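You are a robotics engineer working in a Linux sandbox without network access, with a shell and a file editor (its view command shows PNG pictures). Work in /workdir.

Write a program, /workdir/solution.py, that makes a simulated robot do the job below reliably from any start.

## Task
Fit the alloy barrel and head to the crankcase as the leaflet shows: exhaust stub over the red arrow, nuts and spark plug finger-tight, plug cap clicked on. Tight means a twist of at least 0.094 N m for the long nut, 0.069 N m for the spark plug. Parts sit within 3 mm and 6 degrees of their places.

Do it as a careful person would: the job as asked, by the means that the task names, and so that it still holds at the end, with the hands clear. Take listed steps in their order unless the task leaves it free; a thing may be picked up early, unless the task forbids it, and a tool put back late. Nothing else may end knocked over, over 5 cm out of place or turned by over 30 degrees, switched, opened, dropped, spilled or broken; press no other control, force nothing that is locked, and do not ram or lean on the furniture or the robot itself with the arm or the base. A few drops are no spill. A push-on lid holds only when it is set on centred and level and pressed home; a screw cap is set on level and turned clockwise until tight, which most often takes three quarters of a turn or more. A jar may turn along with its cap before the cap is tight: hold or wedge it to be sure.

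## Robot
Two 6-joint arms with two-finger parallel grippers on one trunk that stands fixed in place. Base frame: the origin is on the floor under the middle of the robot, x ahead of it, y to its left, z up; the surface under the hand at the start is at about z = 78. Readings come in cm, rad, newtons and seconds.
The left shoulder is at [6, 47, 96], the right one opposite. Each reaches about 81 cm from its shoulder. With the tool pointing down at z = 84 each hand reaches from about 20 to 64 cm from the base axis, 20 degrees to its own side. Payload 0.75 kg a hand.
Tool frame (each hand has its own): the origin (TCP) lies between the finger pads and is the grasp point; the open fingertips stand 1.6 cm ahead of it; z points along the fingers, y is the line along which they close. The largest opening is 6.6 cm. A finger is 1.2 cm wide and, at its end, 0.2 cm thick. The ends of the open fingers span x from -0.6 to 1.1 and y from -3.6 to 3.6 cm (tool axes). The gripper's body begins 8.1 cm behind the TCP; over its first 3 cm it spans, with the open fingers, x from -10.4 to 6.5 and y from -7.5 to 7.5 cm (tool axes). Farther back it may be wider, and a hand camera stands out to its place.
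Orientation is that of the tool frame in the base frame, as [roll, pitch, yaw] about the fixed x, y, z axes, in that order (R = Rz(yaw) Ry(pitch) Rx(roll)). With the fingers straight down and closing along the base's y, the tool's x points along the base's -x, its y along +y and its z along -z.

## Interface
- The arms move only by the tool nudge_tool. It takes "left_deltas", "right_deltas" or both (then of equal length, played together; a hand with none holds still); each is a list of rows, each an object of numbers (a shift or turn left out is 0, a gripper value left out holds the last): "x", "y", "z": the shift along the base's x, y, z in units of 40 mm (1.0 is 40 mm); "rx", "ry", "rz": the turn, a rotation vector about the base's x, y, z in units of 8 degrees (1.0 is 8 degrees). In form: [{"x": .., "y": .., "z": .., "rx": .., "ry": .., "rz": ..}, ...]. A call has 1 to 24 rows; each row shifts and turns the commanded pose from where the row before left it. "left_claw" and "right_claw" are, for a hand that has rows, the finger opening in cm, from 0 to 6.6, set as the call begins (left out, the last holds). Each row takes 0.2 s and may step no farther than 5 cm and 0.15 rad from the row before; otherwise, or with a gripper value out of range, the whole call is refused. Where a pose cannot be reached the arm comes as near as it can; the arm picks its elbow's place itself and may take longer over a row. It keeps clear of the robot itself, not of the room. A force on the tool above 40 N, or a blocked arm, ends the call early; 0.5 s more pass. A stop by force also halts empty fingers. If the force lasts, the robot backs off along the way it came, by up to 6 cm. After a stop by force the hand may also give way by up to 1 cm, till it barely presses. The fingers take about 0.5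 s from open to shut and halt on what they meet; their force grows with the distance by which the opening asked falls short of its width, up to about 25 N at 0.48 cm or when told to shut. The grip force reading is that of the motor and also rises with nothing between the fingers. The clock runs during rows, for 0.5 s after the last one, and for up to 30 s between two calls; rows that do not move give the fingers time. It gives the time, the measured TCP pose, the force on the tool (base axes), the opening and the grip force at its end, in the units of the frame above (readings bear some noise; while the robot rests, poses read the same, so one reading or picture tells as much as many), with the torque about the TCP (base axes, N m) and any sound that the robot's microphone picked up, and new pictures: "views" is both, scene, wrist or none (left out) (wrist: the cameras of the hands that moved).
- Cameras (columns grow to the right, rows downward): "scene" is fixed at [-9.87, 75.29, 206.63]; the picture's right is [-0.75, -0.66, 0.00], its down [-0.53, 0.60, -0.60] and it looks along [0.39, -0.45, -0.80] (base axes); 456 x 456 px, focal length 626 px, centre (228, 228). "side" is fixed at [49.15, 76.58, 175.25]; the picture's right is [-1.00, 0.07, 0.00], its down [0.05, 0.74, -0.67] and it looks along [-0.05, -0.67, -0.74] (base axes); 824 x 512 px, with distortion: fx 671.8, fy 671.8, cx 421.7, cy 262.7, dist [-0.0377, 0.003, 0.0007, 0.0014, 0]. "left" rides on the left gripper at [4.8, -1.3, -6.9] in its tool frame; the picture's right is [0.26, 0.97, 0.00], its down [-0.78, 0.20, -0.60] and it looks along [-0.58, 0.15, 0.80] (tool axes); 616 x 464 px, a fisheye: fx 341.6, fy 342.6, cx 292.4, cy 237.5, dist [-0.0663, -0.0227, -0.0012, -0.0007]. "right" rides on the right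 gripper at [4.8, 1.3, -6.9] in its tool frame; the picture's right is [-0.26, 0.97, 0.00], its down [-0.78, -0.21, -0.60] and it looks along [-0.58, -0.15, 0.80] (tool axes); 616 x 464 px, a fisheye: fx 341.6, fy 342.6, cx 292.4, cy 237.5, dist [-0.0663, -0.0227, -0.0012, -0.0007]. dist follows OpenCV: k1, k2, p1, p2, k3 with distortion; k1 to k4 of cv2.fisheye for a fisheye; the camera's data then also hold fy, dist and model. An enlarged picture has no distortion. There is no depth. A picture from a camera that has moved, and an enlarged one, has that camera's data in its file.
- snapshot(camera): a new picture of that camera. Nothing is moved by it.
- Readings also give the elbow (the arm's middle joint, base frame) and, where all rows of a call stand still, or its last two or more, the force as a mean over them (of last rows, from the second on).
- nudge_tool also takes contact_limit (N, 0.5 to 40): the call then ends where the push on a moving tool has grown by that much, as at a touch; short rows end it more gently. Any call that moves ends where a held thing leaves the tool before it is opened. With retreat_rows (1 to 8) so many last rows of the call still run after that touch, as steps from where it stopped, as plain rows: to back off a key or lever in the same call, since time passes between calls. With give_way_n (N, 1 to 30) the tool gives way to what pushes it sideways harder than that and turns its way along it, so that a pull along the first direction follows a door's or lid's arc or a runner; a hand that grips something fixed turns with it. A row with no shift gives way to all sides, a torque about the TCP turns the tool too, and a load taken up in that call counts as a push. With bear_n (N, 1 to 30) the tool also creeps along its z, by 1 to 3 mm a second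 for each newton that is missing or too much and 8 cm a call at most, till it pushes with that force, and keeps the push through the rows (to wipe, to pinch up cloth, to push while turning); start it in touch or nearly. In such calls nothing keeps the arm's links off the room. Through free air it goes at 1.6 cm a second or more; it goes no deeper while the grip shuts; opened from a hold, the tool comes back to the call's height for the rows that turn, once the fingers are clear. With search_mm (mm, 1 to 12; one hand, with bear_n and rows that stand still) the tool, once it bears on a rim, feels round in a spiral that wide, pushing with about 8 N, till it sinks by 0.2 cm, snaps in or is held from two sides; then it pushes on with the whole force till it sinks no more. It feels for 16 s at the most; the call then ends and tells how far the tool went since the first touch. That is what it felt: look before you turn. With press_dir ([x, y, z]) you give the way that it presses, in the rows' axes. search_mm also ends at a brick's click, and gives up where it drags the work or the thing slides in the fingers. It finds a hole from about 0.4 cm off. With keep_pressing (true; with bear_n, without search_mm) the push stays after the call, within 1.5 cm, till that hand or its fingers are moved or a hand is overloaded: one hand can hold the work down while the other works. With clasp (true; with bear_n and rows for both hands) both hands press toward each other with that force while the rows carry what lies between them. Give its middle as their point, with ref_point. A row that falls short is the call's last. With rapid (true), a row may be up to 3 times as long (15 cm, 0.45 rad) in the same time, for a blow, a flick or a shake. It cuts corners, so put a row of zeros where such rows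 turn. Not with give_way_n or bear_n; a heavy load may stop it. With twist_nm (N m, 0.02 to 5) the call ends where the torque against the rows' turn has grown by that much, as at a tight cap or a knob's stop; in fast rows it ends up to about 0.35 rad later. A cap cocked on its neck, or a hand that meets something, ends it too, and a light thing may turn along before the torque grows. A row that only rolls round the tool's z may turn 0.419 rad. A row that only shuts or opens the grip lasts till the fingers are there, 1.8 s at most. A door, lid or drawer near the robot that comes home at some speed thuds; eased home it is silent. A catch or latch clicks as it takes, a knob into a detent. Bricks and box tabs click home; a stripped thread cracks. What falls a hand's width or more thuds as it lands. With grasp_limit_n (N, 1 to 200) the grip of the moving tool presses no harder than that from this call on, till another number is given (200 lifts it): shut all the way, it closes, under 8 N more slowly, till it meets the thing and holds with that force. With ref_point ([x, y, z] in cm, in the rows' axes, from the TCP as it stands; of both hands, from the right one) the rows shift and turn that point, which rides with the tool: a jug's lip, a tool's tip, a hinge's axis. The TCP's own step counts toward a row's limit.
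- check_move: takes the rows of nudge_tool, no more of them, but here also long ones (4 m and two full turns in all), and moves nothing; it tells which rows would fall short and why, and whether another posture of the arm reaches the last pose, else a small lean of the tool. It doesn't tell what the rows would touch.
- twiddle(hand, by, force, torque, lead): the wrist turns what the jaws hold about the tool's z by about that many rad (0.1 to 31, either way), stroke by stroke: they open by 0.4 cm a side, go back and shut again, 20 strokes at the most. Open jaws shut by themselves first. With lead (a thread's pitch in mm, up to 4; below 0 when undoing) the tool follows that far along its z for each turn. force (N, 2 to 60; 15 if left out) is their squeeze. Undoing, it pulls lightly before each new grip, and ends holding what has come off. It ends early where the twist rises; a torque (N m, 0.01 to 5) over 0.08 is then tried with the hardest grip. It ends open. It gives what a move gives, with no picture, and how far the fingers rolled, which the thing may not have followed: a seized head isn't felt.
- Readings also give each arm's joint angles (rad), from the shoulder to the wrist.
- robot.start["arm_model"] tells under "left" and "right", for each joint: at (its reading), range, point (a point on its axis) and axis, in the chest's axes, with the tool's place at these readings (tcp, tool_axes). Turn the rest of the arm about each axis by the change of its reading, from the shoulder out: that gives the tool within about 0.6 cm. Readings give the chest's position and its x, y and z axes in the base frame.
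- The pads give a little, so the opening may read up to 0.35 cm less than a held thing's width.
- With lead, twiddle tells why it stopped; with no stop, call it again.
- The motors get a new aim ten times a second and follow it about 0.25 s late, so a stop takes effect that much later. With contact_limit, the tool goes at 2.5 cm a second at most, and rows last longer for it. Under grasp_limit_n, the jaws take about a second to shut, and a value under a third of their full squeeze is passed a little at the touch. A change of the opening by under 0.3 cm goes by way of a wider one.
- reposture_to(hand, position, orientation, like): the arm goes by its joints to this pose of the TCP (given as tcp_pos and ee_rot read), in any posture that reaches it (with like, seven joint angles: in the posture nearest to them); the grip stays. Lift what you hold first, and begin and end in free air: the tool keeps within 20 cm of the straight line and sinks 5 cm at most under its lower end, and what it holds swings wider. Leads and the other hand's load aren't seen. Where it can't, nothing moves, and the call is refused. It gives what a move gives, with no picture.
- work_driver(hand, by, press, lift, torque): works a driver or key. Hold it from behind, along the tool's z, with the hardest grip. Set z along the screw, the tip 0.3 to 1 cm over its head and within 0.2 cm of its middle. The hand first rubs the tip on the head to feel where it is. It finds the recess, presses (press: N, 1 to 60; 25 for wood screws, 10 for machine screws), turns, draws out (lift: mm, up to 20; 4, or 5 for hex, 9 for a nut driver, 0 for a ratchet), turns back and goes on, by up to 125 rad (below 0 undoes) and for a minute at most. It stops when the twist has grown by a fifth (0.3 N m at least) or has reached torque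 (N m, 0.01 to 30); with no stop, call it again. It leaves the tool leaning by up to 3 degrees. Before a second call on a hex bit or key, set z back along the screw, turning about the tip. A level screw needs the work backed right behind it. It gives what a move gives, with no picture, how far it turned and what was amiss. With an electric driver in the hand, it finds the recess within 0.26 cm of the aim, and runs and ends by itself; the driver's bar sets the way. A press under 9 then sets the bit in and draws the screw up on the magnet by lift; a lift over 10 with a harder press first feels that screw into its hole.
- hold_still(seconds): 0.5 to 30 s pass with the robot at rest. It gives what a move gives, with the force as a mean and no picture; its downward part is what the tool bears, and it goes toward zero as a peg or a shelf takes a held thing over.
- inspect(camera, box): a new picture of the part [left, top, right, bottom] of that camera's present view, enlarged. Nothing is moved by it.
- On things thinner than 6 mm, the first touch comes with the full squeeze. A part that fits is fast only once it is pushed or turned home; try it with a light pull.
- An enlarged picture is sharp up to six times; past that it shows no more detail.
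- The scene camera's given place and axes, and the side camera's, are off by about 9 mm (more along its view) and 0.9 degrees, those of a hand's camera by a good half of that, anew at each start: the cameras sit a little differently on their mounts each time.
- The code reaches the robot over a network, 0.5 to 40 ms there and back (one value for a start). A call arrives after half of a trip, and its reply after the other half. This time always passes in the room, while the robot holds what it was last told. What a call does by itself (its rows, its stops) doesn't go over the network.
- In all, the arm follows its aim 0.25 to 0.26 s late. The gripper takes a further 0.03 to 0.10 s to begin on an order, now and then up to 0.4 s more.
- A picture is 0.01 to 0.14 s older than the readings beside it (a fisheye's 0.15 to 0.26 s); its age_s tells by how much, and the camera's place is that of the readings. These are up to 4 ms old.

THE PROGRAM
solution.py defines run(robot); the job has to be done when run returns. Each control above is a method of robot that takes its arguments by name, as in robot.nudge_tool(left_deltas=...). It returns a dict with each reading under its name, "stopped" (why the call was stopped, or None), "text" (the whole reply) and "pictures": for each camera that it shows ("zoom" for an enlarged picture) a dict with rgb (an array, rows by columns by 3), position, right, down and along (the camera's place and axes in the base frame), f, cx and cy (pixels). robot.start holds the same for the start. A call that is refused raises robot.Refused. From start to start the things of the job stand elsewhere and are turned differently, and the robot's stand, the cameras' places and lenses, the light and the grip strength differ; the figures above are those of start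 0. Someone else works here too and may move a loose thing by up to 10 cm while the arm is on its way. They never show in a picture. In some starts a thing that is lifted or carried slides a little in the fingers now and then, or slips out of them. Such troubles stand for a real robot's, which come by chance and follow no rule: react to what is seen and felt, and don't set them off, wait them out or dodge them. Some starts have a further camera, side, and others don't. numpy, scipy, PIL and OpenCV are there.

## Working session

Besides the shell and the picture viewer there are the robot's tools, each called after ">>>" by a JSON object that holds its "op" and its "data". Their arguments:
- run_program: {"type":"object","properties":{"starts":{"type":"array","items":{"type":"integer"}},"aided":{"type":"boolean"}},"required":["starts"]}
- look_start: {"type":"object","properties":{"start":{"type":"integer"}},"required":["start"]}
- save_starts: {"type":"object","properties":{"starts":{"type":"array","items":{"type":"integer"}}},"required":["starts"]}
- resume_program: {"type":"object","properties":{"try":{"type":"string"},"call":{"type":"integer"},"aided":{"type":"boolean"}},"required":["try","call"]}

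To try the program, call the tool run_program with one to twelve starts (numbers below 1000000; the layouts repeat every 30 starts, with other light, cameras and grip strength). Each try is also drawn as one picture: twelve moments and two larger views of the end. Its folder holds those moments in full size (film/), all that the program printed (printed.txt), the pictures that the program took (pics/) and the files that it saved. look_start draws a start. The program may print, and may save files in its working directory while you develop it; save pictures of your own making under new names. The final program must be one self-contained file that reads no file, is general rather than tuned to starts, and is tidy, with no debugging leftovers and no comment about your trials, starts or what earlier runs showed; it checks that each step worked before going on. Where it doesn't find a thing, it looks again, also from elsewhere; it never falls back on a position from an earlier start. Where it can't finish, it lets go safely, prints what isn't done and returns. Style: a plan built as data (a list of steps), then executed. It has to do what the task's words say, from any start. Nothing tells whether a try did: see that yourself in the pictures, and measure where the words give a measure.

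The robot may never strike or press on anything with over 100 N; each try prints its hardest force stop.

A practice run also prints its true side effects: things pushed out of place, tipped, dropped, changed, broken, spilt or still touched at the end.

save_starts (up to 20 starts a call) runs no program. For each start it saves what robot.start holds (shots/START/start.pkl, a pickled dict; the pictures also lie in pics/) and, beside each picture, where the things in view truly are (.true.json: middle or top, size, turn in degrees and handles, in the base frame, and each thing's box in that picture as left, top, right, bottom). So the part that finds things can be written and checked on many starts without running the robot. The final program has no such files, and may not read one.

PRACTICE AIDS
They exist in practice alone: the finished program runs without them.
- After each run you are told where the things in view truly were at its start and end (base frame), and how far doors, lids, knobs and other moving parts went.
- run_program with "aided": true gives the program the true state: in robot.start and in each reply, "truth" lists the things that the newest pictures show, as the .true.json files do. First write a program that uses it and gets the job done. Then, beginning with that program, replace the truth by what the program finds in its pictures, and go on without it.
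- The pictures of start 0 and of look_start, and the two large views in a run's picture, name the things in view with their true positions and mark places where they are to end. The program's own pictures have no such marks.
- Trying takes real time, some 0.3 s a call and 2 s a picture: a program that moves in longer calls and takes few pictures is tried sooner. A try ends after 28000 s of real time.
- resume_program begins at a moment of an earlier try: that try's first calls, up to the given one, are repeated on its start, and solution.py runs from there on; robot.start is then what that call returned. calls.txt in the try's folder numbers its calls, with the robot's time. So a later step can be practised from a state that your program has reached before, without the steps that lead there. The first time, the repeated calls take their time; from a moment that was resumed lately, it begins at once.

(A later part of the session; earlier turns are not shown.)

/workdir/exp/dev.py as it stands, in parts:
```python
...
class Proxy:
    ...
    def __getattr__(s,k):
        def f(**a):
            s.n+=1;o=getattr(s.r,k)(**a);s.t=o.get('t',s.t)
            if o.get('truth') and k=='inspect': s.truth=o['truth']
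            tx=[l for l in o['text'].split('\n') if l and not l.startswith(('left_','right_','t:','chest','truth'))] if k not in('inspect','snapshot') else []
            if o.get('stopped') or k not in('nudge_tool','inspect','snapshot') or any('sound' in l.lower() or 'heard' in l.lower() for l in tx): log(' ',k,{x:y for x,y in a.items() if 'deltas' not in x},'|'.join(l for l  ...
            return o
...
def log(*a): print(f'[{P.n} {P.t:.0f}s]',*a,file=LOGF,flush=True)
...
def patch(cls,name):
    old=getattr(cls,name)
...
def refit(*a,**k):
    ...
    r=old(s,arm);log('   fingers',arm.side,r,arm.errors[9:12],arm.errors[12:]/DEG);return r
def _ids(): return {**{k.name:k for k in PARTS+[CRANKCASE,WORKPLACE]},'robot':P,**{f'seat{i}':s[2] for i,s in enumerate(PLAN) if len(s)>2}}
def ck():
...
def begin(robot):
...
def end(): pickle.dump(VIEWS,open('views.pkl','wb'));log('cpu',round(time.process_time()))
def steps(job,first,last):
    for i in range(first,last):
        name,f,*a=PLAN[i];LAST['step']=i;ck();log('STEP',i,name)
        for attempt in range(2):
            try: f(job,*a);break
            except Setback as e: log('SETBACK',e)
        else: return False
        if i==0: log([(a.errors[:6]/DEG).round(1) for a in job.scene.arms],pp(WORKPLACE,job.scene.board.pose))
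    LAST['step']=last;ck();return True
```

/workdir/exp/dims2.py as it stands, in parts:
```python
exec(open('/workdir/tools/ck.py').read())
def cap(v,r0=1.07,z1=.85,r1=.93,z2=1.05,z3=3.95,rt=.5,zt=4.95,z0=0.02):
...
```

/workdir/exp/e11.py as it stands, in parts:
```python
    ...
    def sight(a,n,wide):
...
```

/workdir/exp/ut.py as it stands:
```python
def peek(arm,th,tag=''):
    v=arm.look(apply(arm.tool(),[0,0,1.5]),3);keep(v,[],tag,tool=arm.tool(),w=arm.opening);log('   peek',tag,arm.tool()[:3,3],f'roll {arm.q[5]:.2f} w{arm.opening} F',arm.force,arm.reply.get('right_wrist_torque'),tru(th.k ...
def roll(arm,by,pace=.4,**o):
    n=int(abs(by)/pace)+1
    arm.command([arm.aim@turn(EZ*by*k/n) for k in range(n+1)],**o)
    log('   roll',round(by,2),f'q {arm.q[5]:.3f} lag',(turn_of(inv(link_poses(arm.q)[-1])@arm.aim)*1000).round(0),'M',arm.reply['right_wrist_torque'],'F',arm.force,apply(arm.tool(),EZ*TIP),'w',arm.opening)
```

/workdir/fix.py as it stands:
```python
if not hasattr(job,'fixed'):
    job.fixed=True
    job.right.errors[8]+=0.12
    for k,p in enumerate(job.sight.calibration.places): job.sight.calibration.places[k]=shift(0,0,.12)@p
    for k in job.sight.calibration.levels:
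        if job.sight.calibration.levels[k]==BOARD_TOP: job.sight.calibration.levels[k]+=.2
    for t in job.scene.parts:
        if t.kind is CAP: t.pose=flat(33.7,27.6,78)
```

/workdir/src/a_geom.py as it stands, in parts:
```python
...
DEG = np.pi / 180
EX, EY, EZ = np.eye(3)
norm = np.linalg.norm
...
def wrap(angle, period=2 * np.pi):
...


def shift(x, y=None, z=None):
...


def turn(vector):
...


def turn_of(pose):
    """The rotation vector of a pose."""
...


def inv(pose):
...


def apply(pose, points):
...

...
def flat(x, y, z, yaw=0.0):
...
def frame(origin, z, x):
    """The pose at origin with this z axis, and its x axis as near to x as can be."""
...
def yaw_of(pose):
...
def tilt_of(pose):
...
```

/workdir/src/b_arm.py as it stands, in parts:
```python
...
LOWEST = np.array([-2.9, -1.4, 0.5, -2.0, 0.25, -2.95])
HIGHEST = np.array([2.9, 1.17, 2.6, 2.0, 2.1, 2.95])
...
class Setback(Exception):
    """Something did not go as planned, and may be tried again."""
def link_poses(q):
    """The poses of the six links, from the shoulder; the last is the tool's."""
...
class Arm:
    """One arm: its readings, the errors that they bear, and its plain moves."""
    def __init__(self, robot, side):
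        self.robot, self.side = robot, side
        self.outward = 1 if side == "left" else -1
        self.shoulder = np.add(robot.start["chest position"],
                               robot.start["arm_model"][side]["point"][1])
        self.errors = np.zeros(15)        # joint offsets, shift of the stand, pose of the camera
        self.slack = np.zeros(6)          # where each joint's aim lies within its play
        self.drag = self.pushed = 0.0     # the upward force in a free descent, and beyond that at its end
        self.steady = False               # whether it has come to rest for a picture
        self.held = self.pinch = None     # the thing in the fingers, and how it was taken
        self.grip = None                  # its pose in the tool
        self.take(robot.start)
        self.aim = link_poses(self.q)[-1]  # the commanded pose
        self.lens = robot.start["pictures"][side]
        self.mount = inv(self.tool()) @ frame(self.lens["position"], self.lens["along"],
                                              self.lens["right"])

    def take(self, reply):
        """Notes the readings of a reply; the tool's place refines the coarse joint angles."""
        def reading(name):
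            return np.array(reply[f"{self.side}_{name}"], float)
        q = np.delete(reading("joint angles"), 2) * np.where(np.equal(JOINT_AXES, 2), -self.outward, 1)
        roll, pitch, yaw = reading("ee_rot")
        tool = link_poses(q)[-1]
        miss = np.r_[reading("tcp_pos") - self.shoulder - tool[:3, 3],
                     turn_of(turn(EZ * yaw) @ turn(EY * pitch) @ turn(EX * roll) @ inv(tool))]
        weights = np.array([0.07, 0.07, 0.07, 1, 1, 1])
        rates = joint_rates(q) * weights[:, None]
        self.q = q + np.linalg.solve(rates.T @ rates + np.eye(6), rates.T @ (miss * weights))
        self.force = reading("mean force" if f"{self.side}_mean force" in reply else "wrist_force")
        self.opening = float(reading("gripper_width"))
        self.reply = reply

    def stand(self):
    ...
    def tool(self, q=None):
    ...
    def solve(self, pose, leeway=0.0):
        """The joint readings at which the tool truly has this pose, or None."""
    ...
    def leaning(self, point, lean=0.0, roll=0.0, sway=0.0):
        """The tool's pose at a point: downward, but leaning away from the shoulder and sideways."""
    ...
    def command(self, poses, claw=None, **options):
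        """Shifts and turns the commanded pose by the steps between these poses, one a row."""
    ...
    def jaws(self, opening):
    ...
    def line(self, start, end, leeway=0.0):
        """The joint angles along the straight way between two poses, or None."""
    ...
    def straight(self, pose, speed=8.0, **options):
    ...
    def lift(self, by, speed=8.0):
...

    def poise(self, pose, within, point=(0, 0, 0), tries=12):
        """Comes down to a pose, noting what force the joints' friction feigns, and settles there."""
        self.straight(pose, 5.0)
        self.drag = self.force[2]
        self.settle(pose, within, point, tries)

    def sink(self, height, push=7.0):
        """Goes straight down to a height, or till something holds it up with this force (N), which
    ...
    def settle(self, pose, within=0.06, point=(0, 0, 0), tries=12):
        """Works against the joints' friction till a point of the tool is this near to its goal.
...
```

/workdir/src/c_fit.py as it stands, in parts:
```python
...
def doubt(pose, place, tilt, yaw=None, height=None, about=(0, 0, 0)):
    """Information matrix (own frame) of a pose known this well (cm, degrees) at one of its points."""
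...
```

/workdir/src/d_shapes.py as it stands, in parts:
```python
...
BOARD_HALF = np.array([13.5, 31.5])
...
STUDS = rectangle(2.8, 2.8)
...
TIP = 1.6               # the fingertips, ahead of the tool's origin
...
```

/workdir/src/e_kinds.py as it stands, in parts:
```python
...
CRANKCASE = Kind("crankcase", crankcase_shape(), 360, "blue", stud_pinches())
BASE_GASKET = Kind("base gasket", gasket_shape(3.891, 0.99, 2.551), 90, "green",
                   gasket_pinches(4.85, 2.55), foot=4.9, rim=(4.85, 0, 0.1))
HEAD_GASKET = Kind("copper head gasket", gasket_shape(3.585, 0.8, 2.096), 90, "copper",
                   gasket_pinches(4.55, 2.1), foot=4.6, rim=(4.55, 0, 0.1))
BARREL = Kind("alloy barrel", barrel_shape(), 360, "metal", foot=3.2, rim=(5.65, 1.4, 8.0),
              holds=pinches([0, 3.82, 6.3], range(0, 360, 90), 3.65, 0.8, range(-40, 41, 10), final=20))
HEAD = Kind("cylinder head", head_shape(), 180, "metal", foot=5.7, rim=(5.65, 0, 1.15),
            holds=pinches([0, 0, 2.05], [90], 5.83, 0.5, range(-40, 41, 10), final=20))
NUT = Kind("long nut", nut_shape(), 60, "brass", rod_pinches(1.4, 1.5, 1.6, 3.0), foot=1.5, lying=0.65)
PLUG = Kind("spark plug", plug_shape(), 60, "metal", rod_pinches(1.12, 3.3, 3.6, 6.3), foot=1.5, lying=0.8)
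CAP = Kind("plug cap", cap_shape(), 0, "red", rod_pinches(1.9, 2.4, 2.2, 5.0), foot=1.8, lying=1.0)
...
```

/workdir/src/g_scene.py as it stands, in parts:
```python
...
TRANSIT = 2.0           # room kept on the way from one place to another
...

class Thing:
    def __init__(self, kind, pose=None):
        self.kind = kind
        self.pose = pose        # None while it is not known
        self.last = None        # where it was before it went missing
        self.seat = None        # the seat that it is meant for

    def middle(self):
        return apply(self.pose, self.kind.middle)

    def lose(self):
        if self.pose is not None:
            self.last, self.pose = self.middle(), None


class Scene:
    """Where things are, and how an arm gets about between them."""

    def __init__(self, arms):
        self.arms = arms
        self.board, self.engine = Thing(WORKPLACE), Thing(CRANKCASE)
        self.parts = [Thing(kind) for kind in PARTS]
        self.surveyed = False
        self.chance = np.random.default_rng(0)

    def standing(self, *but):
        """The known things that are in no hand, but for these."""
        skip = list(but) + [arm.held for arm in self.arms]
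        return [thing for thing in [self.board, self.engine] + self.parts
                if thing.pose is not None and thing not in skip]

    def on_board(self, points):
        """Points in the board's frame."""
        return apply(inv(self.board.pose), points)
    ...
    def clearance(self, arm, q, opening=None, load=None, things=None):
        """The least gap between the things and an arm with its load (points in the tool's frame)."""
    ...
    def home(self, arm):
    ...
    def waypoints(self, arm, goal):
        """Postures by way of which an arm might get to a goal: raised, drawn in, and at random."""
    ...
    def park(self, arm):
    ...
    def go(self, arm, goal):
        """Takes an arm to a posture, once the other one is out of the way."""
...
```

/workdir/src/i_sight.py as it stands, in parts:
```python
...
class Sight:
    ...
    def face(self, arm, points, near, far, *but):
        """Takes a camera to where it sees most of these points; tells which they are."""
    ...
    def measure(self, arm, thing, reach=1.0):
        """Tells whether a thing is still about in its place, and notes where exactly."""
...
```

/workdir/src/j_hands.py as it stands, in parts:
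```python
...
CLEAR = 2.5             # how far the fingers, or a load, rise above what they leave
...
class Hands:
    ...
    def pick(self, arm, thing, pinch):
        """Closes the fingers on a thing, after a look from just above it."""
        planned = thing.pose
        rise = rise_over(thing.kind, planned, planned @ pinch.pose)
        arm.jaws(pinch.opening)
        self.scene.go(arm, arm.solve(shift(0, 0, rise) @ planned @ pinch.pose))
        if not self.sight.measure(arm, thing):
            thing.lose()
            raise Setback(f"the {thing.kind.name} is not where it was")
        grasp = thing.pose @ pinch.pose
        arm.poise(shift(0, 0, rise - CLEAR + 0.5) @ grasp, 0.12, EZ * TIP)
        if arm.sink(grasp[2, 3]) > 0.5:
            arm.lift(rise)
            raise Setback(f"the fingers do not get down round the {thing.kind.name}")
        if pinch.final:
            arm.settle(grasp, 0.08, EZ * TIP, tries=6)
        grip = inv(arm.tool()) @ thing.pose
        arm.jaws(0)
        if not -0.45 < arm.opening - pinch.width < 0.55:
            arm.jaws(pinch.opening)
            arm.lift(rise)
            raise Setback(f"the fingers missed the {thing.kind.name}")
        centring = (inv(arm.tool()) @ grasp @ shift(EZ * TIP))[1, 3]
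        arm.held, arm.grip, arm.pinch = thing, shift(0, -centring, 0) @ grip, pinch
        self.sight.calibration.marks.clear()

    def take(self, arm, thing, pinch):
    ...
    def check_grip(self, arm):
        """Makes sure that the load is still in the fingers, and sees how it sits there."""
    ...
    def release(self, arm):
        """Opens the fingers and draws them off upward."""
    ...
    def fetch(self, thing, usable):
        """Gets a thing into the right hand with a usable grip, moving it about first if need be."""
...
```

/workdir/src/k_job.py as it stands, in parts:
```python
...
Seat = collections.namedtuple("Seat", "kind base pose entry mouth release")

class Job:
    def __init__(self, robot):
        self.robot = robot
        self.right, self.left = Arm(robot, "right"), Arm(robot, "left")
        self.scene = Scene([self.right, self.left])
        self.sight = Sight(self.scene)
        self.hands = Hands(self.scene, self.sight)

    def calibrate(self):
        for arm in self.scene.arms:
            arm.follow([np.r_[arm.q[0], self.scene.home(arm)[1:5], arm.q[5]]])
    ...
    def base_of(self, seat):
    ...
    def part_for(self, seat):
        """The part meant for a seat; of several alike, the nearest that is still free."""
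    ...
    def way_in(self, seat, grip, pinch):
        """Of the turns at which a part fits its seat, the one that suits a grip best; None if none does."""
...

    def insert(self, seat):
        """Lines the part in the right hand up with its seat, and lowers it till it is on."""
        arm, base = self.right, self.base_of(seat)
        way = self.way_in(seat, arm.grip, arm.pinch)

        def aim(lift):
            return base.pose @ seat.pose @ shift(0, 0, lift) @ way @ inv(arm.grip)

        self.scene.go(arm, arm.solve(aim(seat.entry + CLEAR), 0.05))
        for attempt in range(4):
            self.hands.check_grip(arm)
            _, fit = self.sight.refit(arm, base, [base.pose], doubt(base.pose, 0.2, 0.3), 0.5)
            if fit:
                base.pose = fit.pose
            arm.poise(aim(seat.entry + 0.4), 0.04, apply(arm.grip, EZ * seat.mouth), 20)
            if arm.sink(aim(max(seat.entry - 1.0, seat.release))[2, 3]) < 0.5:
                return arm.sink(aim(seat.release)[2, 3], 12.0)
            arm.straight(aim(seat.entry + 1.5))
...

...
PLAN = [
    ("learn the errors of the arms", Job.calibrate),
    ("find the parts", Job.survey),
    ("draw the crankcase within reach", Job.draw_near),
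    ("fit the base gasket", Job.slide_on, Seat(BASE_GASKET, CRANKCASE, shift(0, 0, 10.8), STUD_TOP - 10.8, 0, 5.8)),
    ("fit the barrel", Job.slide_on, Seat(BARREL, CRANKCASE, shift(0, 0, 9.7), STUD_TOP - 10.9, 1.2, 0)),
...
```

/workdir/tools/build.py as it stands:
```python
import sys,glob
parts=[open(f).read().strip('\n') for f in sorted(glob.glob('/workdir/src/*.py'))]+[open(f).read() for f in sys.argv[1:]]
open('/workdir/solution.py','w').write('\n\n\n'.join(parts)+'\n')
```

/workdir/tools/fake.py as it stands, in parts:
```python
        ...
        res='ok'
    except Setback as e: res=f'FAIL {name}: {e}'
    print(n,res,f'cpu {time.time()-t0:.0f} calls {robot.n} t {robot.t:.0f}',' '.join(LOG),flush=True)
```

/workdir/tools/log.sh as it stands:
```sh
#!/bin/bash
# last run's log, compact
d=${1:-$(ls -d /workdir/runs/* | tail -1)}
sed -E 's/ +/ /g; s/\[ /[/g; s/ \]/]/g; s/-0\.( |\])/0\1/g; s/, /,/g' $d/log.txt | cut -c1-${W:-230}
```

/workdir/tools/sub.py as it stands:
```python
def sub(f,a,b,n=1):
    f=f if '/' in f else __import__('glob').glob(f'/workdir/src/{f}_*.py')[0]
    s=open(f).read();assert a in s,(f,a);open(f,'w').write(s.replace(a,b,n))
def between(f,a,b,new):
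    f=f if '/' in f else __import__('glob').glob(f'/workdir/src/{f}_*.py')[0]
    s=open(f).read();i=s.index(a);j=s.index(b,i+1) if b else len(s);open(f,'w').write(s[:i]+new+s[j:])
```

```bash
cd /workdir && python3 - <<'EOF'
import sys;sys.path.insert(0,'tools')
from sub import *
sub('exp/dev.py',"any('sound' in l.lower() or 'heard' in l.lower() for l in tx)","any('joints allow' not in l and 'stopped' not in l for l in tx)")
EOF
cat > exp/r6.py <<'EOF'
def run(robot):
    job,step=begin(robot);sc=job.scene;arm=job.right;H=job.hands;e=sc.engine
    try:
        seat=PLAN[11][2];th=job.part_for(seat);hd=job.base_of(seat)
        roll(arm,2.5,twist_nm=.12);peek(arm,th)
        for s in range(9):
            arm.jaws(1.9);roll(arm,-2.5-arm.q[5])
            T=frame(apply(hd.pose,[0,0,4.2+TIP]),-hd.pose[:3,2],arm.tool()[:3,0])
            arm.settle(T,.1,EZ*TIP,5);arm.jaws(0)
            roll(arm,5.24,twist_nm=.12)
            st=arm.reply['stopped'];peek(arm,th)
            if st: break
        arm.jaws(1.9);roll(arm,-1-arm.q[5]);arm.jaws(0)
        for k in range(8):
            roll(arm,.2,.27)
            if k%2: peek(arm,th)
        H.release(arm);th.pose=hd.pose@seat.pose;job.sight.measure(arm,th)
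        seat=PLAN[12][2];th=job.part_for(seat)
        H.fetch(th,lambda g,p:job.way_in(seat,g,p) is not None)
        try: job.insert(seat)
        except Setback as ex: log(ex)
        peek(arm,th,'on');ck()
        for k in range(6):
            arm.lift(-.4,3);log(arm.tool()[:3,3],arm.force,sorted(k for k in arm.reply if not k.startswith(('left','right'))) if k==0 else '')
        peek(arm,th,'pushed')
    except Exception: log(traceback.format_exc()[-600:])
    ck();end()
EOF
python3 tools/build.py exp/dev.py exp/ut.py exp/r6.py; echo /workdir/runs/027_start152/ck_0734.pkl > resume.txt
```

```text
(no output)
```

>>> {"op": "resume_program", "data": {"try": "027_start152", "call": 734, "aided": true}}

```text
start 152: the program ran to its end; ended at 1080 s after 161 calls; force stops 0; side effects: te cap is still touched; picture: runs/028_start152/film.png
truly, at the start (base frame, cm): crankcase middle [56.3, -11.2, 89.1], turned 93.0 degrees; base gasket middle [36.2, 11.5, 80.1], turned -84.0 degrees; alloy barrel middle [56.7, -27.3, 83.2], turned 92.0 degrees; copper head gasket middle [50.0, 11.0, 80.0], turned -98.0 degrees; cylinder head middle [32.3, -22.7, 80.7], turned 158.0 degrees; long nut middle [54.5, 27.9, 79.5], turned 27.0 degrees; long nut middle [28.7, -0.5, 79.5], turned 78.0 degrees; long nut middle [50.1, 19.5, 80.7], turned 16.0 degrees; long nut middle [44.7, -8.9, 80.7], turned -1.0 degrees; spark plug middle [40.2, 27.6, 81.2], turned 57.0 degrees; plug cap middle [33.5, 27.8, 80.5], turned -50.0 degrees; engine parts board middle [44.0, -6.0, 79.3], turned -90.0 degrees; engine leaflet middle [68.4, 21.8, 91.3], turned -89.0 degrees
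truly, at the end (base frame, cm): crankcase middle [47.6, -26.7, 89.2], turned 100.0 degrees; alloy barrel middle [48.3, -26.5, 92.9], turned 99.0 degrees; cylinder head middle [47.5, -26.7, 98.6], turned 100.0 degrees; long nut middle [54.5, 27.9, 79.5], turned 27.0 degrees; long nut middle [28.7, -0.5, 79.5], turned 78.0 degrees; long nut middle [50.0, 19.2, 80.7], turned 16.0 degrees; long nut middle [44.3, -24.4, 99.7], turned 178.0 degrees; spark plug middle [47.4, -26.7, 100.9], turned 70.0 degrees; plug cap middle [47.2, -26.7, 103.4], turned 170.0 degrees; engine parts board middle [43.8, -6.3, 79.3], turned -90.0 degrees; pale bristled brush middle [84.3, -22.4, 84.1], turned 54.0 degrees; rusty flat bar middle [81.8, -19.1, 78.5], turned -152.0 degrees
truly, parts that move: parts scale tare button slides from 0 (shut) to 2 (open) mm: -0 at the start, -0 to -0 on the way, -0 at the end; top spares chest drawer slides from 0 (shut) to 315 (open) mm: 0 at the start, 0 to 0 on the way, 0 at the end
```

```bash
cd /workdir; W=220 tools/log.sh | grep -v "settle\|roll -"
```

```text
[734 903s] resumed right [0.46 -0.06 -0.45 0.15 0.01 0.23]
[734 903s] resumed left [2.05 -5.8 6.14 1.6 3.02 0.69]
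[735 905s] roll 2.5 q 2.742 lag [0 39. 17.] M [0.15,-0.3,0.04] F [-1.2 -0.1 -11.4] [47.75 -26.73 101.14] w 0.93
[737 906s] peek [47.72 -26.72 102.74] roll 2.75 w0.93 F [-1.5 -0.98 -10.94] [0.17,-0.24,0.04] | true [47.4,-26.6,101.2] y-73.0 t2 z[98.0,104.5]
[744 918s] roll 5.24 q 2.759 lag [-4. 48. 20.] M [0.15,-0.17,0.03] F [-2.4 -1.2 -8.1] [47.63 -26.68 101.39] w 0.98
[746 919s] peek [47.55 -26.66 102.99] roll 2.76 w0.98 F [-2.23 -1.31 -8.64] [0.21,-0.15,0.04] | true [47.2,-26.7,101.2] y-12.0 t2 z[98.0,104.4]
[754 932s] roll 5.24 q 2.740 lag [-8. 45. 26.] M [0.04,-0.15,0.02] F [-2.9 -0.7 -7.8] [47.67 -26.68 101.33] w 0.98
[756 932s] peek [47.63 -26.63 102.94] roll 2.74 w0.98 F [-2.56 -0.95 -6.95] [0.12,-0.09,0.02] | true [47.3,-26.7,101.1] y49.0 t2 z[97.9,104.4]
[763 944s] roll 5.24 q 2.749 lag [-13. 57. 26.] M [0.07,-0.13,0.04] F [-3.8 -2.3 -11.3] [47.69 -26.72 101.04] w 0.95
[765 945s] peek [47.64 -26.67 102.65] roll 2.75 w0.95 F [-3.46 -1.68 -11.73] [0.01,-0.07,0.04] | true [47.3,-26.6,101.0] y110.0 t2 z[97.8,104.3]
[772 958s] roll 5.24 q 2.758 lag [-6. 46. 21.] M [0.11,-0.18,0.03] F [-2.4 -0.4 -8.9] [47.6 -26.77 101.27] w 0.96
[774 959s] peek [47.55 -26.73 102.86] roll 2.76 w0.96 F [-2.27 -1.36 -8.28] [0.15,-0.1,0.05] | true [47.3,-26.7,101.0] y173.0 t2 z[97.7,104.2]
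[781 971s] nudge_tool {'twist_nm': 0.12} stopped in row 8 (right hand): the torque grew by the amount asked; the commanded pose is now the measured one
[781 971s] roll 5.24 q 0.147 lag [0. 0. 0.] M [-0.05,0.15,-0.12] F [0.1 0.1 0.5] [47.86 -26.69 101.35] w 0.94
[783 972s] peek [47.76 -26.69 102.94] roll 0.15 w0.93 F [0.05 0.21 0.13] [-0.01,0.13,-0.12] | true [47.4,-26.6,100.9] y70.0 t2 z[97.7,104.1]
[787 976s] roll 0.2 q -0.833 lag [20. 7. 34.] M [0.01,0.15,0.16] F [1.8 0.6 2.1] [47.81 -26.62 101.55] w 0.95
[788 977s] roll 0.2 q -0.619 lag [17. 3. 21.] M [-0.08,0.31,0.06] F [2.5 1.5 6.5] [47.87 -26.61 101.54] w 0.94
[791 978s] roll 0.2 q -0.427 lag [15. 1. 31.] M [0.04,0.15,0.2] F [0.3 -0.4 1.] [47.89 -26.62 101.55] w 0.95
[792 979s] roll 0.2 q -0.218 lag [5. 1. 26.] M [-0.1,0.15,0.13] F [6.5 3.1 7.1] [47.97 -26.55 101.5] w 0.96
[795 981s] roll 0.2 q -0.017 lag [5. 5. 24.] M [0.09,-0.04,0.11] F [3.6 1.3 3.6] [48.01 -26.59 101.5] w 0.95
[796 982s] roll 0.2 q 0.177 lag [1. 4. 31.] M [-0.01,0.15,0.16] F [7.1 2.3 7.2] [48.03 -26.65 101.47] w 0.95
[798 982s] peek [47.92 -26.66 103.07] roll 0.18 w0.95 F [7.16 3.11 7.19] [-0.07,0.18,0.18] | true [47.4,-26.6,100.9] y70.0 t2 z[97.7,104.1]
[799 983s] roll 0.2 q 0.384 lag [-3. 7. 25.] M [-0.01,0.01,0.08] F [4.9 1.6 4.2] [48.04 -26.7 101.48] w 0.95
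[800 984s] roll 0.2 q 0.583 lag [-6. 10. 28.] M [0.01,-0.1,0.18] F [2.3 -0.1 2.8] [48.03 -26.74 101.5] w 0.95
[802 984s] peek [47.92 -26.72 103.09] roll 0.59 w0.95 F [2.9 0.75 2.96] [0.06,-0.02,0.12] | true [47.4,-26.6,100.9] y70.0 t2 z[97.7,104.1]
[802 984s] RELEASE spark plug [48.03 -26.76 101.51] y-8.4 t4.6 w 0.95 F [2.9 0.75 2.96]
[806 988s] refit r spark plug m0.88 n178 d [-0.05 -0.02 -0.1] [-0.8 0.1 29.3] [47.83 -26.77 100.68] y129.5 t1.9 | true [47.4,-26.6,100.9] y70.0 t2 z[97.7,104.1] 
[806 988s] PICK left plug cap [33.7 27.6 80.48] y0.0 t0.0 lean 15 final False
[811 996s] refit l plug cap m0.96 n163 d [0.27 0.12 0.07] [0. -0.1 0.] [33.97 27.72 80.56] y-0.0 t0.1 | true [33.5,27.8,80.5] y-50.0 t0 z[78.0,83.0] 
[819 1003s] sink left -0.1 moved [0.07 -0.03 -3.52] [-0.1 0. -0.2] F [0.4 -0.9 2.4]
[820 1005s] closed 1.93 of 1.9
[823 1007s] grip l plug cap m0.98 n145 d [0 0.01 -0.1] [-0.1 0.1 -0.1] [33.99 27.85 84.21] y0.0 t0.6 | true [33.5,27.9,84.2] y-50.0 t0 z[81.7,86.7] w1.93
[826 1013s] grip l plug cap m0.96 n142 d [0.01 0.03 0.02] [0 0.1 0.2] [38.38 -6.04 84.04] y-140.1 t2.6 | true [37.9,-5.9,84.1] y170.0 t3 z[81.5,86.7] w1.93
[834 1020s] sink left 0.12 moved [0.02 -0.15 -1.] [-0.6 -0.4 -0.1] F [-5.4 9.8 0.6]
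[834 1020s] RELEASE plug cap [38.5 -6.38 81.68] y-140.2 t1.2 w 1.93 F [-5.4 9.8 0.6]
[838 1024s] refit l plug cap m0.93 n155 d [0.14 -0.32 0] [0 0.2 0] [38.55 -6.37 81.67] y-140.0 t0.2 | true [38.1,-6.3,81.7] y170.0 t0 z[79.2,84.2] 
[838 1024s] PICK right plug cap [38.55 -6.37 81.69] y-140.0 t0.0 lean 0 final True
[844 1036s] refit r plug cap m0.95 n188 d [-0.11 -0.02 0.01] [0.1 0. 0] [38.43 -6.38 81.69] y-140.0 t0.1 | true [38.1,-6.3,81.7] y170.0 t0 z[79.2,84.2] 
[851 1044s] sink left -0.06 moved [-0.07 0. -3.01] [-0.2 0.1 0.1] F [-0.2 0.2 2.2]
[852 1045s] closed 1.95 of 1.9
[855 1047s] grip r plug cap m0.93 n156 d [-0.02 -0.03 -0.09] [0.1 -0.2 0.1] [38.4 -6.38 84.91] y-140.2 t0.5 | true [38.0,-6.3,84.9] y170.0 t1 z[82.4,87.4] w1.95
[855 1047s] INSERT plug cap
[858 1052s] grip r plug cap m0.94 n158 d [0. 0. 0] [0 0.1 0] [47.94 -26.13 109.76] y-140.4 t1.8 | true [47.5,-26.0,109.8] y170.0 t2 z[107.3,112.3] w1.95
[859 1052s] refit r spark plug m0.93 n195 d [-0.02 0.03 0.03] [0.2 0. 0.3] [47.82 -26.74 100.71] y129.8 t1.8 | true [47.4,-26.6,100.9] y70.0 t2 z[97.7,104.1] 
[869 1060s] sink left -0.09 moved [0.02 0.04 -1.52] [0 0. 0.1] F [8.4 4.2 3.]
[880 1069s] nudge_tool {} heard: snap
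[885 1073s] sink left 0.05 moved [-0.08 -0.13 -1.98] [1.5 -3.1 -0.1] F [10.2 4.6 3.5]
[888 1075s] [47.52 -26.75 104.71] [8.7 3.9 7.9] ['chest axes','chest position','pictures','stopped','t','text','truth']
[889 1076s] [47.5 -26.77 104.7] [7.7 3.1 10.1] 
[890 1077s] [47.49 -26.78 104.7] [7.4 2.6 12.2] 
[891 1078s] [47.49 -26.78 104.69] [7.2 3.2 15.1] 
[892 1079s] [47.49 -26.79 104.68] [5.7 1.8 17.9] 
[893 1080s] [47.5 -26.79 104.66] [3.7 1. 20.7] 
[895 1080s] cpu 2
```

```bash
cd /workdir
W=260 tools/log.sh runs/024_start152 | grep -n "copper\|SETBACK\|stopped" | tail -14; W=260 tools/log.sh runs/024_start152 | tail -22 | grep "settle\|sink\|closed"
```

```text
48:[417 565s] refit l copper head gasket m0.98 n144 d [-0.13 -0.31 -0.03] [0.2 0. -0.3] [50.34 10.6 80.02] y81.7 t0.2 | true [49.9,10.7,80.0] y-98.0 t0 z[80.0,80.1] 
53:[424 572s] grip l copper head gasket m0.97 n130 d [-0.04 0.02 -0.08] [-0.5 0.4 0.] [50.19 10.67 83.09] y81.5 t1.0 | true [49.7,10.7,83.2] y-99.0 t1 z[83.0,83.3] w2.42
54:[427 574s] grip l copper head gasket m0.96 n128 d [-0.01 -0.01 0] [0.5 0.4 0.1] [44.51 -0.03 82.82] y40.3 t0.8 | true [44.0,0.0,82.9] y-140.0 t1 z[82.7,83.0] w2.42
57:[431 579s] RELEASE copper head gasket [44.54 -0.08 79.7] y40.2 t0.5 w 2.42 F [-4.6 5.2 4.3]
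58:[435 582s] refit l copper head gasket m0.97 n146 d [0.12 -0.05 -0.03] [0.5 -0.3 0.2] [44.54 -0.11 79.2] y40.2 t0.5 | true [44.1,-0.1,79.2] y-140.0 t0 z[79.2,79.3] 
59:[435 582s] PICK right copper head gasket [44.54 -0.11 79.25] y40.2 t0.0 lean 0 final True
60:[440 593s] refit r copper head gasket m0.97 n153 d [-0.11 0.01 0.01] [0.1 0.2 -0.1] [44.43 -0.11 79.26] y40.2 t0.2 | true [44.1,-0.1,79.2] y-140.0 t0 z[79.2,79.3] 
65:[446 598s] grip r copper head gasket m0.97 n138 d [0.04 -0.02 -0.04] [0.3 0 -0.2] [44.38 -0.19 82.27] y40.3 t1.4 | true [44.0,-0.1,82.3] y-140.0 t1 z[82.1,82.4] w2.42
66:[446 598s] INSERT copper head gasket
67:[449 603s] grip r copper head gasket m0.97 n138 d [0.02 -0.02 0] [-0.2 -0.1 -0.2] [48.39 -26.37 102.98] y99.2 t3.3 | true [48.0,-26.2,103.0] y-81.0 t3 z[102.6,103.4] w2.42
70:[474 623s] nudge_tool {} right joints allow a turn about the tool's z of: [2.793,-3.142]|stopped in row 3 (right hand): the held thing left the tool; the commanded pose is now the measured one
71:[474 623s] SETBACK the right arm was stopped: stopped in row 3 (right hand): the held thing left the tool; the commanded pose is now the measured one
72:[474 623s] INSERT copper head gasket
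73:[475 624s] SETBACK the copper head gasket slipped out of the fingers
[428 576s] settle True 0 [0.06 0.04 0.09] [-0.4 0.1 0.1]
[431 579s] sink left 0.58 moved [0.05 -0.06 -0.65] [-0.1 -0.1 0.1] F [-4.6 5.2 4.3]
[441 594s] settle True 0 [-0.03 0.01 -0.09] [-0.2 0. -0.1]
[442 595s] sink left -0.04 moved [-0.01 0.01 -0.54] [0.3 -0.2 0.] F [1.6 3.5 2.5]
[442 595s] settle True 0 [-0.03 0.03 -0.04] [0.1 -0.2 -0.1]
[443 596s] closed 2.42 of 2.45
[471 619s] settle False 20 [-0.03 -0.03 0.15] [-0.2 -0.8 0.5]
```

View /workdir/runs/028_start152/o_0806.jpg

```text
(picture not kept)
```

```bash
cd /workdir && python3 - <<'EOF'
import sys;sys.path.insert(0,'tools')
from sub import *
between('g','class Thing:','class Scene:','''class Thing:
    """A thing of the job. Its pose is None while unknown, and follows that of its carrier."""

    def __init__(self, kind, pose=None):
        self.kind = kind
        self.carrier = None     # what it is mounted on
        self.place = pose       # its pose on the carrier, or else in the base frame
        self.last = None        # where it was before it went missing
        self.seat = None        # the seat that it is meant for

    @property
    def pose(self):
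        if self.carrier is None:
            return self.place
        return None if self.carrier.pose is None else self.carrier.pose @ self.place

    @pose.setter
    def pose(self, pose):
        self.place = pose if self.carrier is None else inv(self.carrier.pose) @ pose

    def rest_on(self, carrier):
        pose, self.carrier = self.pose, carrier
        self.pose = pose

    def middle(self):
        return apply(self.pose, self.kind.middle)

    def lose(self):
        if self.pose is not None:
            self.last, self.carrier, self.place = self.middle(), None, None


''')
sub('b','''    def poise(self''','''    def roll(self, angle, pace=0.4, **options):
        """Turns the tool about its own axis, by this much (rad) a row."""
        angles = np.linspace(0, angle, int(abs(angle) / pace) + 2)
        self.command([self.aim @ turn(EZ * part) for part in angles], **options)

    def poise(self''')
sub('b','''        self.reply = reply
''','''        self.sounds += [line for line in reply["text"].splitlines() if line.startswith("heard")]
        self.reply = reply
''')
sub('b','''        self.take(robot.start)
''','''        self.sounds = []                  # what was heard while it moved
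        self.take(robot.start)
''')
sub('j','''        arm.held, arm.grip, arm.pinch = thing, shift(0, -centring, 0) @ grip, pinch
''','''        arm.held, arm.grip, arm.pinch = thing, shift(0, -centring, 0) @ grip, pinch
        thing.rest_on(None)
''')
between('k','    def insert(self',None,'''    def gap(self, seat, pose=None):
        """How far above its seat a part is, if it is started on it; else None."""
        pose = self.part_for(seat).pose if pose is None else pose
        if pose is None or self.base_of(seat).pose is None:
            return None
        local = inv(self.base_of(seat).pose @ seat.pose) @ pose
        twist = wrap(yaw_of(local), seat.kind.period) if seat.kind.radius > 2 else 0
        on = norm(local[:2, 3]) < 0.45 and tilt_of(local) < 12 * DEG and abs(twist) < 6 * DEG
        return local[2, 3] if on and -0.6 < local[2, 3] < seat.entry - 0.25 else None

    def look_at_seat(self, seat):
        """Looks for a part on or over its seat, from other sides if need be."""
        arm, part, base = self.right, self.part_for(seat), self.base_of(seat)
        place = base.pose @ seat.pose
        yaws = (0, 20, 40) if seat.kind.period == 60 * DEG else (0,)
        poses = [place @ flat(0, 0, z, yaw * DEG)
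                 for z in np.linspace(0, seat.entry, int(seat.entry / 1.2) + 2) for yaw in yaws]
        for attempt in range(3):
            if attempt:
                self.sight.face(arm, apply(place, seat.kind.skin), 20, 30, part)
            _, fit = self.sight.refit(arm, part, poses, doubt(place, 0.3, 4, 10, 0.6), 0.5)
            if fit:
                part.pose = fit.pose
                part.rest_on(base)
                return
        part.lose()

    def line_up(self, seat):
        """Measures both the part in the right hand and what it goes on."""
        arm, base = self.right, self.base_of(seat)
        self.hands.check_grip(arm)
        _, fit = self.sight.refit(arm, base, [base.pose], doubt(base.pose, 0.2, 0.3), 0.5)
        if fit:
            base.pose = fit.pose

    def insert(self, seat):
        """Lines the part in the right hand up with its seat, and lowers it till it is on."""
        arm, base = self.right, self.base_of(seat)
        way = self.way_in(seat, arm.grip, arm.pinch)

        def aim(lift):
            return base.pose @ seat.pose @ shift(0, 0, lift) @ way @ inv(arm.grip)

        self.scene.go(arm, arm.solve(aim(seat.entry + CLEAR), 0.05))
        for _ in range(4):
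            self.line_up(seat)
            arm.poise(aim(seat.entry + 0.4), 0.05, apply(arm.grip, EZ * seat.mouth), 16)
            if arm.sink(aim(max(seat.entry - 1.0, seat.release))[2, 3]) < min(0.5, seat.entry - seat.release - 0.2):
                return arm.sink(aim(seat.release)[2, 3], 12.0)
            arm.straight(aim(seat.entry + 1.5))
        raise Setback(f"the {seat.kind.name} does not go on")

    def start_on(self, seat):
        """Gets a part onto its seat, where the fingers still hold it, unless it is there already."""
        part = self.part_for(seat)
        if part.pose is None and part.last is not None and norm((part.last - self.scene.engine.middle())[:2]) < 8:
            self.look_at_seat(seat)
        if self.right.held is part or self.gap(seat) is None:
            self.hands.fetch(part, lambda grip, pinch: self.way_in(seat, grip, pinch) is not None)
            self.insert(seat)

    def confirm(self, seat, within=0.3):
        """Lets go of a part, and makes sure that it sits on its seat."""
        if self.right.held:
            self.hands.release(self.right)
        self.look_at_seat(seat)
        gap = self.gap(seat)
        if gap is None or gap > within:
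            raise Setback(f"the {seat.kind.name} is not on its seat")

    def slide_on(self, seat):
        self.start_on(seat)
        self.confirm(seat, seat.entry if seat.release else 0.3)

    def wind(self, seat, twirl):
        """Turns a part clockwise, stroke by stroke, till it twice resists with a twist; tells whether it did."""
        arm, place = self.right, self.base_of(seat).pose @ seat.pose
        opening, rise = twirl.width + 1.0, seat.kind.height - twirl.height + CLEAR

        def grasp(lift=0.0):
            return frame(apply(place, EZ * (twirl.height + TIP + lift)), -place[:3, 2], arm.tool()[:3, 0])

        if arm.held:
            arm.roll(STROKE / 2 - arm.q[5], twist_nm=twirl.twist)
            arm.held.pose, arm.held = arm.tool() @ arm.grip, None
        else:
            arm.jaws(opening)
            above = frame(grasp(rise)[:3, 3], -place[:3, 2], arm.leaning(place[:3, 3])[:3, 0])
            self.scene.go(arm, arm.solve(above, 0.05))
            arm.poise(grasp(rise - CLEAR + 1), 0.15, EZ * TIP)
            arm.sink(grasp()[2, 3])
        stops = 0
        for _ in range(twirl.strokes):
            arm.jaws(opening)
            arm.roll(-(arm.q[5] + STROKE / 2 + 0.2) // (np.pi / 3) * np.pi / 3 + np.pi / 3)
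            arm.settle(grasp(), 0.1, EZ * TIP, 5)
            arm.jaws(0)
            if arm.opening < 0.5:
                raise Setback(f"the fingers do not find the {seat.kind.name} on its thread")
            while stops < 2 and arm.q[5] < STROKE / 2 - 1:
                start = arm.q[5]
                arm.roll(STROKE / 2 - start, twirl.pace, twist_nm=twirl.twist)
                stops = bool(arm.reply["stopped"]) * (1 + stops * (arm.q[5] - start < 0.7))
            if stops == 2:
                break
        arm.jaws(opening)
        arm.lift(rise, 5.0)
        return stops == 2

    def screw_on(self, seat, twirl):
        self.start_on(seat)
        self.wind(seat, twirl)
        self.confirm(seat)

    def tighten(self, seat, twirl):
        if not self.wind(seat, twirl):
            raise Setback(f"the {seat.kind.name} does not come tight")


STROKE = 5.4
NUT_SEATS = [Seat(NUT, CRANKCASE, shift(*stud, 19.0), 1.1, 0, 0.5) for stud in STUDS[[0, 2, 1, 3]]]
PLUG_SEAT = Seat(PLUG, HEAD, shift(0, 0, 0.6), 1.2, 0, 0.3)
PLAN = [
    ("learn the errors of the arms", Job.calibrate),
    ("find the parts", Job.survey),
    ("draw the crankcase within reach", Job.draw_near),
    ("fit the base gasket", Job.slide_on, Seat(BASE_GASKET, CRANKCASE, shift(0, 0, 10.8), 9.3, 0, 5.8)),
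    ("fit the barrel", Job.slide_on, Seat(BARREL, CRANKCASE, shift(0, 0, 9.7), 9.2, 1.2, 0)),
    ("fit the head gasket", Job.slide_on, Seat(HEAD_GASKET, CRANKCASE, shift(0, 0, 17.7), 2.4, 0, 0.8)),
    ("fit the head", Job.slide_on, Seat(HEAD, CRANKCASE, shift(0, 0, 17.8), 2.3, 0, 0)),
    *[("run a long nut down", Job.screw_on, seat, Twirl(2.1, 1.4, 0.1, 0.4, 10)) for seat in NUT_SEATS],
    *[("tighten a long nut", Job.tighten, seat, Twirl(2.1, 1.4, 0.22, 0.15, 3)) for seat in NUT_SEATS * 2],
    ("screw the spark plug in", Job.screw_on, PLUG_SEAT, Twirl(3.5, 1.0, 0.1, 0.4, 7)),
    ("tighten the spark plug", Job.tighten, PLUG_SEAT, Twirl(2.2, 1.6, 0.18, 0.15, 4)),
    ("click the plug cap on", Job.slide_on, Seat(CAP, PLUG, shift(0, 0, 3.2), 3.2, 0, 0)),
]
''')
sub('k','''

class Job:''','''
# A way to turn a part: the fingertips' height over its seat and its width there, the twist (N m) that
# ends it, the turn for each row, and the most strokes that it should take.
Twirl = collections.namedtuple("Twirl", "height width twist pace strokes")


class Job:''')
sub('exp/dev.py',"def _ids()",'''@patch(Arm,'roll')
def _(old,s,by,*a,**k):
    q=s.q[5];old(s,by,*a,**k)
    if by>0: log(f'   roll {q:.2f}>{s.q[5]:.2f}','STOP' if s.reply['stopped'] else '','lag',round(turn_of(inv(link_poses(s.q)[-1])@s.aim)[2]*1000),'Mz',s.reply['right_wrist_torque'][2],'w',s.opening)
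def _ids()''')
sub('exp/dev.py',"if o.get('stopped') or k","if (o.get('stopped') and 'torque grew' not in o['stopped']) or k")
EOF
cat > fix.py <<'EOF'
for t in job.scene.parts+[job.scene.engine,job.scene.board]:
    if 'pose' in t.__dict__: t.place=t.__dict__.pop('pose');t.carrier=None
for a in job.scene.arms: a.__dict__.setdefault('sounds',[])
EOF
export OMP_NUM_THREADS=1 OPENBLAS_NUM_THREADS=1
python3 - <<'EOF'
import sys;sys.path.insert(0,'tools')
from sub import *
sub('tools/fake.py',"LOG=[]","""Job.look_at_seat=lambda s,seat:setattr(s.part_for(seat),'pose',s.base_of(seat).pose@seat.pose)
_roll=Arm.roll
def roll(s,a,*b,**k):
    _roll(s,a*(.1 if k else 1),.14);s.reply['stopped']='torque' if k else None
Arm.roll=roll
LOG=[]""")
sub('tools/fake.py',"    except Setback as e: res=f'FAIL {name}: {e}'","""    except Setback as e:
        res=f'FAIL {name}: {e}'
        if 'free way' in res:
            import traceback;L=[f for f,_ in traceback.walk_tb(e.__traceback__)][-1].f_locals;a=L['arm']
            for q in (a.q,L['goal']): res+=f"\\n  {a.tool(q)[:3,3]} q{q} "+str([(t.kind.name,round(c,2)) for t in job.scene.standing() for c in [job.scene.clearance(a,q,load=L['load'],things=[t])] if c<2.5])""")
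EOF
python3 tools/build.py; (python3 tools/fake.py 3 5 & python3 tools/fake.py 8 13; wait) 2>&1 | cut -c1-400
```

```text
8 FAIL run a long nut down: the right arm finds no free way
  [43.   -6.5  86.28] q[ 0.83  0.79  1.   -0.    1.35 -1.26] [('crankcase', np.float64(2.05)), ('base gasket', np.float64(1.78)), ('copper head gasket', np.float64(0.69)), ('alloy barrel', np.float64(0.44)), ('cylinder head', np.float64(0.72)), ('long nut', np.float64(2.33))]
  [ 40.62 -23.07 104.88] q[0.6  0.21 1.33 0.   1.6  0.02] [('cylinder head', np.float64(1.86))] cpu 13 calls 370 t 561 R:barrel(60,-23)L0>(55,-59) R:head(39,-18)L0>(52,-41) R:nut(41,-7)L0>(43,-34) R:crankc(54,4)L38>(53,-5) R:crankc(52,-4)L30>(51,-13) R:crankc(50,-13)L30>(43,-18) R:crankc(45,-19)L30>(43,-20) L:gasket(41,22)L0>(46,-0) R:gasket(46,-0)L0! R:barrel(55,-59)L0! L:gasket(55,21)L0>(46,-0) 
3 ok cpu 20 calls 563 t 864 R:barrel(60,-19)L10>(55,-59) R:head(39,-24)L0>(52,-41) R:nut(56,-6)L30>(55,-30) R:crankc(54,4)L38>(53,-5) R:crankc(52,-4)L30>(51,-13) R:crankc(50,-13)L30>(43,-18) R:crankc(45,-19)L30>(43,-20) L:gasket(41,22)L0>(46,-0) R:gasket(46,-0)L0! R:barrel(55,-59)L0! L:gasket(55,21)L0>(46,-0) R:gasket(46,-0)L0! R:head(52,-41)L0! R:nut(36,-6)L0 R:nut(55,-30)L0 L:nut(34,26)L15>(41,-
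13 ok cpu 17 calls 559 t 860 R:barrel(59,-16)L20>(55,-59) R:head(41,-25)L0>(52,-41) R:crankc(54,4)L38>(53,-5) R:crankc(52,-4)L30>(51,-13) R:crankc(50,-13)L30>(43,-18) R:crankc(45,-19)L30>(43,-20) L:gasket(41,22)L0>(47,-0) R:gasket(48,-0)L0! R:barrel(55,-59)L0! L:gasket(55,21)L0>(46,-1) R:gasket(46,-0)L0! R:head(52,-41)L0! R:nut(33,-12)L15>(43,-6) R:nut(43,-6)L0 R:nut(37,-2)L0 L:nut(38,32)L15>(41,-
5 ok cpu 16 calls 491 t 743 R:barrel(61,-31)L11>(50,-74) R:head(36,-29)L0>(47,-56) R:nut(39,-13)L15>(36,-33) R:nut(40,-6)L15>(38,-5) R:crankc(49,-11)L30>(50,-20) R:crankc(48,-19)L30>(47,-26) R:gasket(36,6)L10! R:barrel(50,-74)L0! R:gasket(50,6)L30>(48,-5) R:gasket(48,-5)L0! R:head(47,-56)L0! R:nut(38,-40)L0 R:nut(36,-34)L15>(38,-39) R:nut(38,-40)L0 R:nut(38,-5)L0 L:nut(31,23)L30>(38,-6) R:nut(38,-
```

```bash
cd /workdir && python3 - <<'EOF'
import sys;sys.path.insert(0,'tools')
from sub import *
between('g','    def waypoints(self','    def park(self','''    def waypoints(self, arm, goal):
        """Postures by way of which an arm might get to a goal: raised, drawn in, swung aside, at random."""
        nodes = [arm.q, goal]
        for q in np.linspace(arm.q, goal, 4):
            nodes += [q + [0, -up, 0, 0, up, 0] for up in (0.07, 0.15, 0.27, 0.42, 0.6)]
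            nodes += [q + [0, -up - 0.2, 0.35, 0, up - 0.15, 0] for up in (0.0, 0.2)]
            nodes.append(np.r_[q[0], self.home(arm)[1:5], q[5]])
            nodes += list(q + self.chance.normal([0, -0.25, 0, 0, 0.1, 0], 0.2, (4, 6)))
        for q, aside, up in itertools.product((arm.q, goal), (-0.1, 0.1), (0.04, 0.3)):
            nodes.append(q + [aside, -up, 0.05, 0, up - 0.05, 0])
        return np.r_[nodes[:2], np.clip(nodes[2:], LOWEST, HIGHEST)]

    def way(self, arm, goal, room):
        """A short way to a posture that soon gains this room, and keeps a load over the table; or None."""
        load = apply(arm.grip, arm.held.kind.skin) if arm.held else None
        nodes = self.waypoints(arm, goal)
        places = np.array([arm.tool(q)[:3, 3] for q in nodes])
        levers = np.array([50, 50, 40, 20, 20, 10])
        ends = [(q, self.clearance(arm, q, load=load) - 0.15) for q in nodes[:2]]

        def needed(q):
            return min([room] + [gap + 0.025 * room ** 2 * norm((q - end) * levers) for end, gap in ends])

        @functools.lru_cache(None)
        def free(i, j):
            steps = np.linspace(nodes[i], nodes[j], int(norm((nodes[i] - nodes[j]) * levers) / 1.5) + 2)
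            return all(self.clearance(arm, q, load=load) >= needed(q) for q in self.chance.permutation(steps))

        costs = norm(places - places[:, None], axis=2) + 4 * norm(nodes - nodes[:, None], axis=2) + 2
        if arm.held:
            costs[:, self.on_board(places)[:, 0] < -BOARD_HALF[0]] += 100
        while True:
            lengths, before = dijkstra(costs, indices=0, return_predecessors=True)
            if not np.isfinite(lengths[1]):
                return None
            way = [1]
            while way[0] != 0:
                way.insert(0, before[way[0]])
            blocked = next((edge for edge in zip(way, way[1:]) if not free(*edge)), None)
            if blocked is None:
                return nodes[way[1:]]
            costs[blocked] = costs[blocked[::-1]] = np.inf

    def route(self, arm, goal):
        for room in (TRANSIT, 0.7 * TRANSIT, 0.4 * TRANSIT, 0.15 * TRANSIT):
            way = self.way(arm, goal, room)
            if way is not None:
                return way
        raise Setback(f"the {arm.side} arm finds no free way")

''')
EOF
cat > exp/r6.py <<'EOF'
def run(robot):
    job,step=begin(robot);sc=job.scene;arm=job.right;H=job.hands;e=sc.engine
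    try:
        job.wind(*PLAN[7][2:]);job.confirm(PLAN[7][2])
        # capture range of a nut
        seat=PLAN[8][2];th=job.part_for(seat)
        H.fetch(th,lambda g,p:job.way_in(seat,g,p) is not None);way=job.way_in(seat,arm.grip,arm.pinch)
        aim=lambda lift,dx=0:shift(dx*.7,-dx*.7,0)@e.pose@seat.pose@shift(0,0,lift)@way@inv(arm.grip)
        sc.go(arm,arm.solve(aim(3),.05))
        for dx in (.1,-.1,.18,-.18,.28,-.28):
            job.line_up(seat);arm.poise(aim(1.5,dx),.04,apply(arm.grip,EZ*0),10);log('OFFSET',dx,arm.sink(aim(.5)[2,3]));arm.straight(aim(2.5))
        steps(job,8,len(PLAN))
    except Exception: log(traceback.format_exc()[-600:])
    ck();end()
EOF
python3 - <<'EOF'
import sys;sys.path.insert(0,'/workdir/tools')
from sub import *
sub('/workdir/exp/dev.py',"for i,s in enumerate(PLAN) if len(s)>2}}","for i,s in reversed(list(enumerate(PLAN))) if len(s)>2}}")
EOF
python3 tools/build.py exp/dev.py exp/ut.py exp/r6.py; echo /workdir/runs/025_start152/ck_0562.pkl > resume.txt
```

```text
(no output)
```

>>> {"op": "resume_program", "data": {"try": "025_start152", "call": 562, "aided": true}}

```text
start 152: the program ran to its end; ended at 1104 s after 284 calls; force stops 0; side effects: none; picture: runs/029_start152/film.png
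truly, at the start (base frame, cm): crankcase middle [56.3, -11.2, 89.1], turned 93.0 degrees; base gasket middle [36.2, 11.5, 80.1], turned -84.0 degrees; alloy barrel middle [56.7, -27.3, 83.2], turned 92.0 degrees; copper head gasket middle [50.0, 11.0, 80.0], turned -98.0 degrees; cylinder head middle [32.3, -22.7, 80.7], turned 158.0 degrees; long nut middle [54.5, 27.9, 79.5], turned 27.0 degrees; long nut middle [28.7, -0.5, 79.5], turned 78.0 degrees; long nut middle [50.1, 19.5, 80.7], turned 16.0 degrees; long nut middle [44.7, -8.9, 80.7], turned -1.0 degrees; spark plug middle [40.2, 27.6, 81.2], turned 57.0 degrees; plug cap middle [33.5, 27.8, 80.5], turned -50.0 degrees; engine parts board middle [44.0, -6.0, 79.3], turned -90.0 degrees; engine leaflet middle [68.4, 21.8, 91.3], turned -89.0 degrees
truly, at the end (base frame, cm): crankcase middle [45.6, -25.9, 89.2], turned 85.0 degrees; alloy barrel middle [46.3, -26.0, 92.9], turned 85.0 degrees; cylinder head middle [45.5, -25.9, 98.5], turned 85.0 degrees; long nut middle [54.5, 27.9, 79.5], turned 27.0 degrees; long nut middle [48.1, -29.0, 99.7], turned 82.0 degrees; long nut middle [42.6, -28.5, 99.8], turned 81.0 degrees; long nut middle [43.1, -22.9, 99.7], turned -177.0 degrees; spark plug middle [40.2, 27.6, 81.2], turned 57.0 degrees; plug cap middle [33.5, 27.8, 80.5], turned -50.0 degrees; engine parts board middle [43.8, -6.3, 79.3], turned -90.0 degrees; rag middle [65.7, -60.2, 78.3], its own corners [[54.7, -50.2, 78.3], [55.5, -70.6, 78.3], [76.1, -69.9, 78.3], [75.3, -49.4, 78.4]], 100% lying open; rusty flat bar middle [81.8, -19.1, 78.5], turned -152.0 degrees
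```

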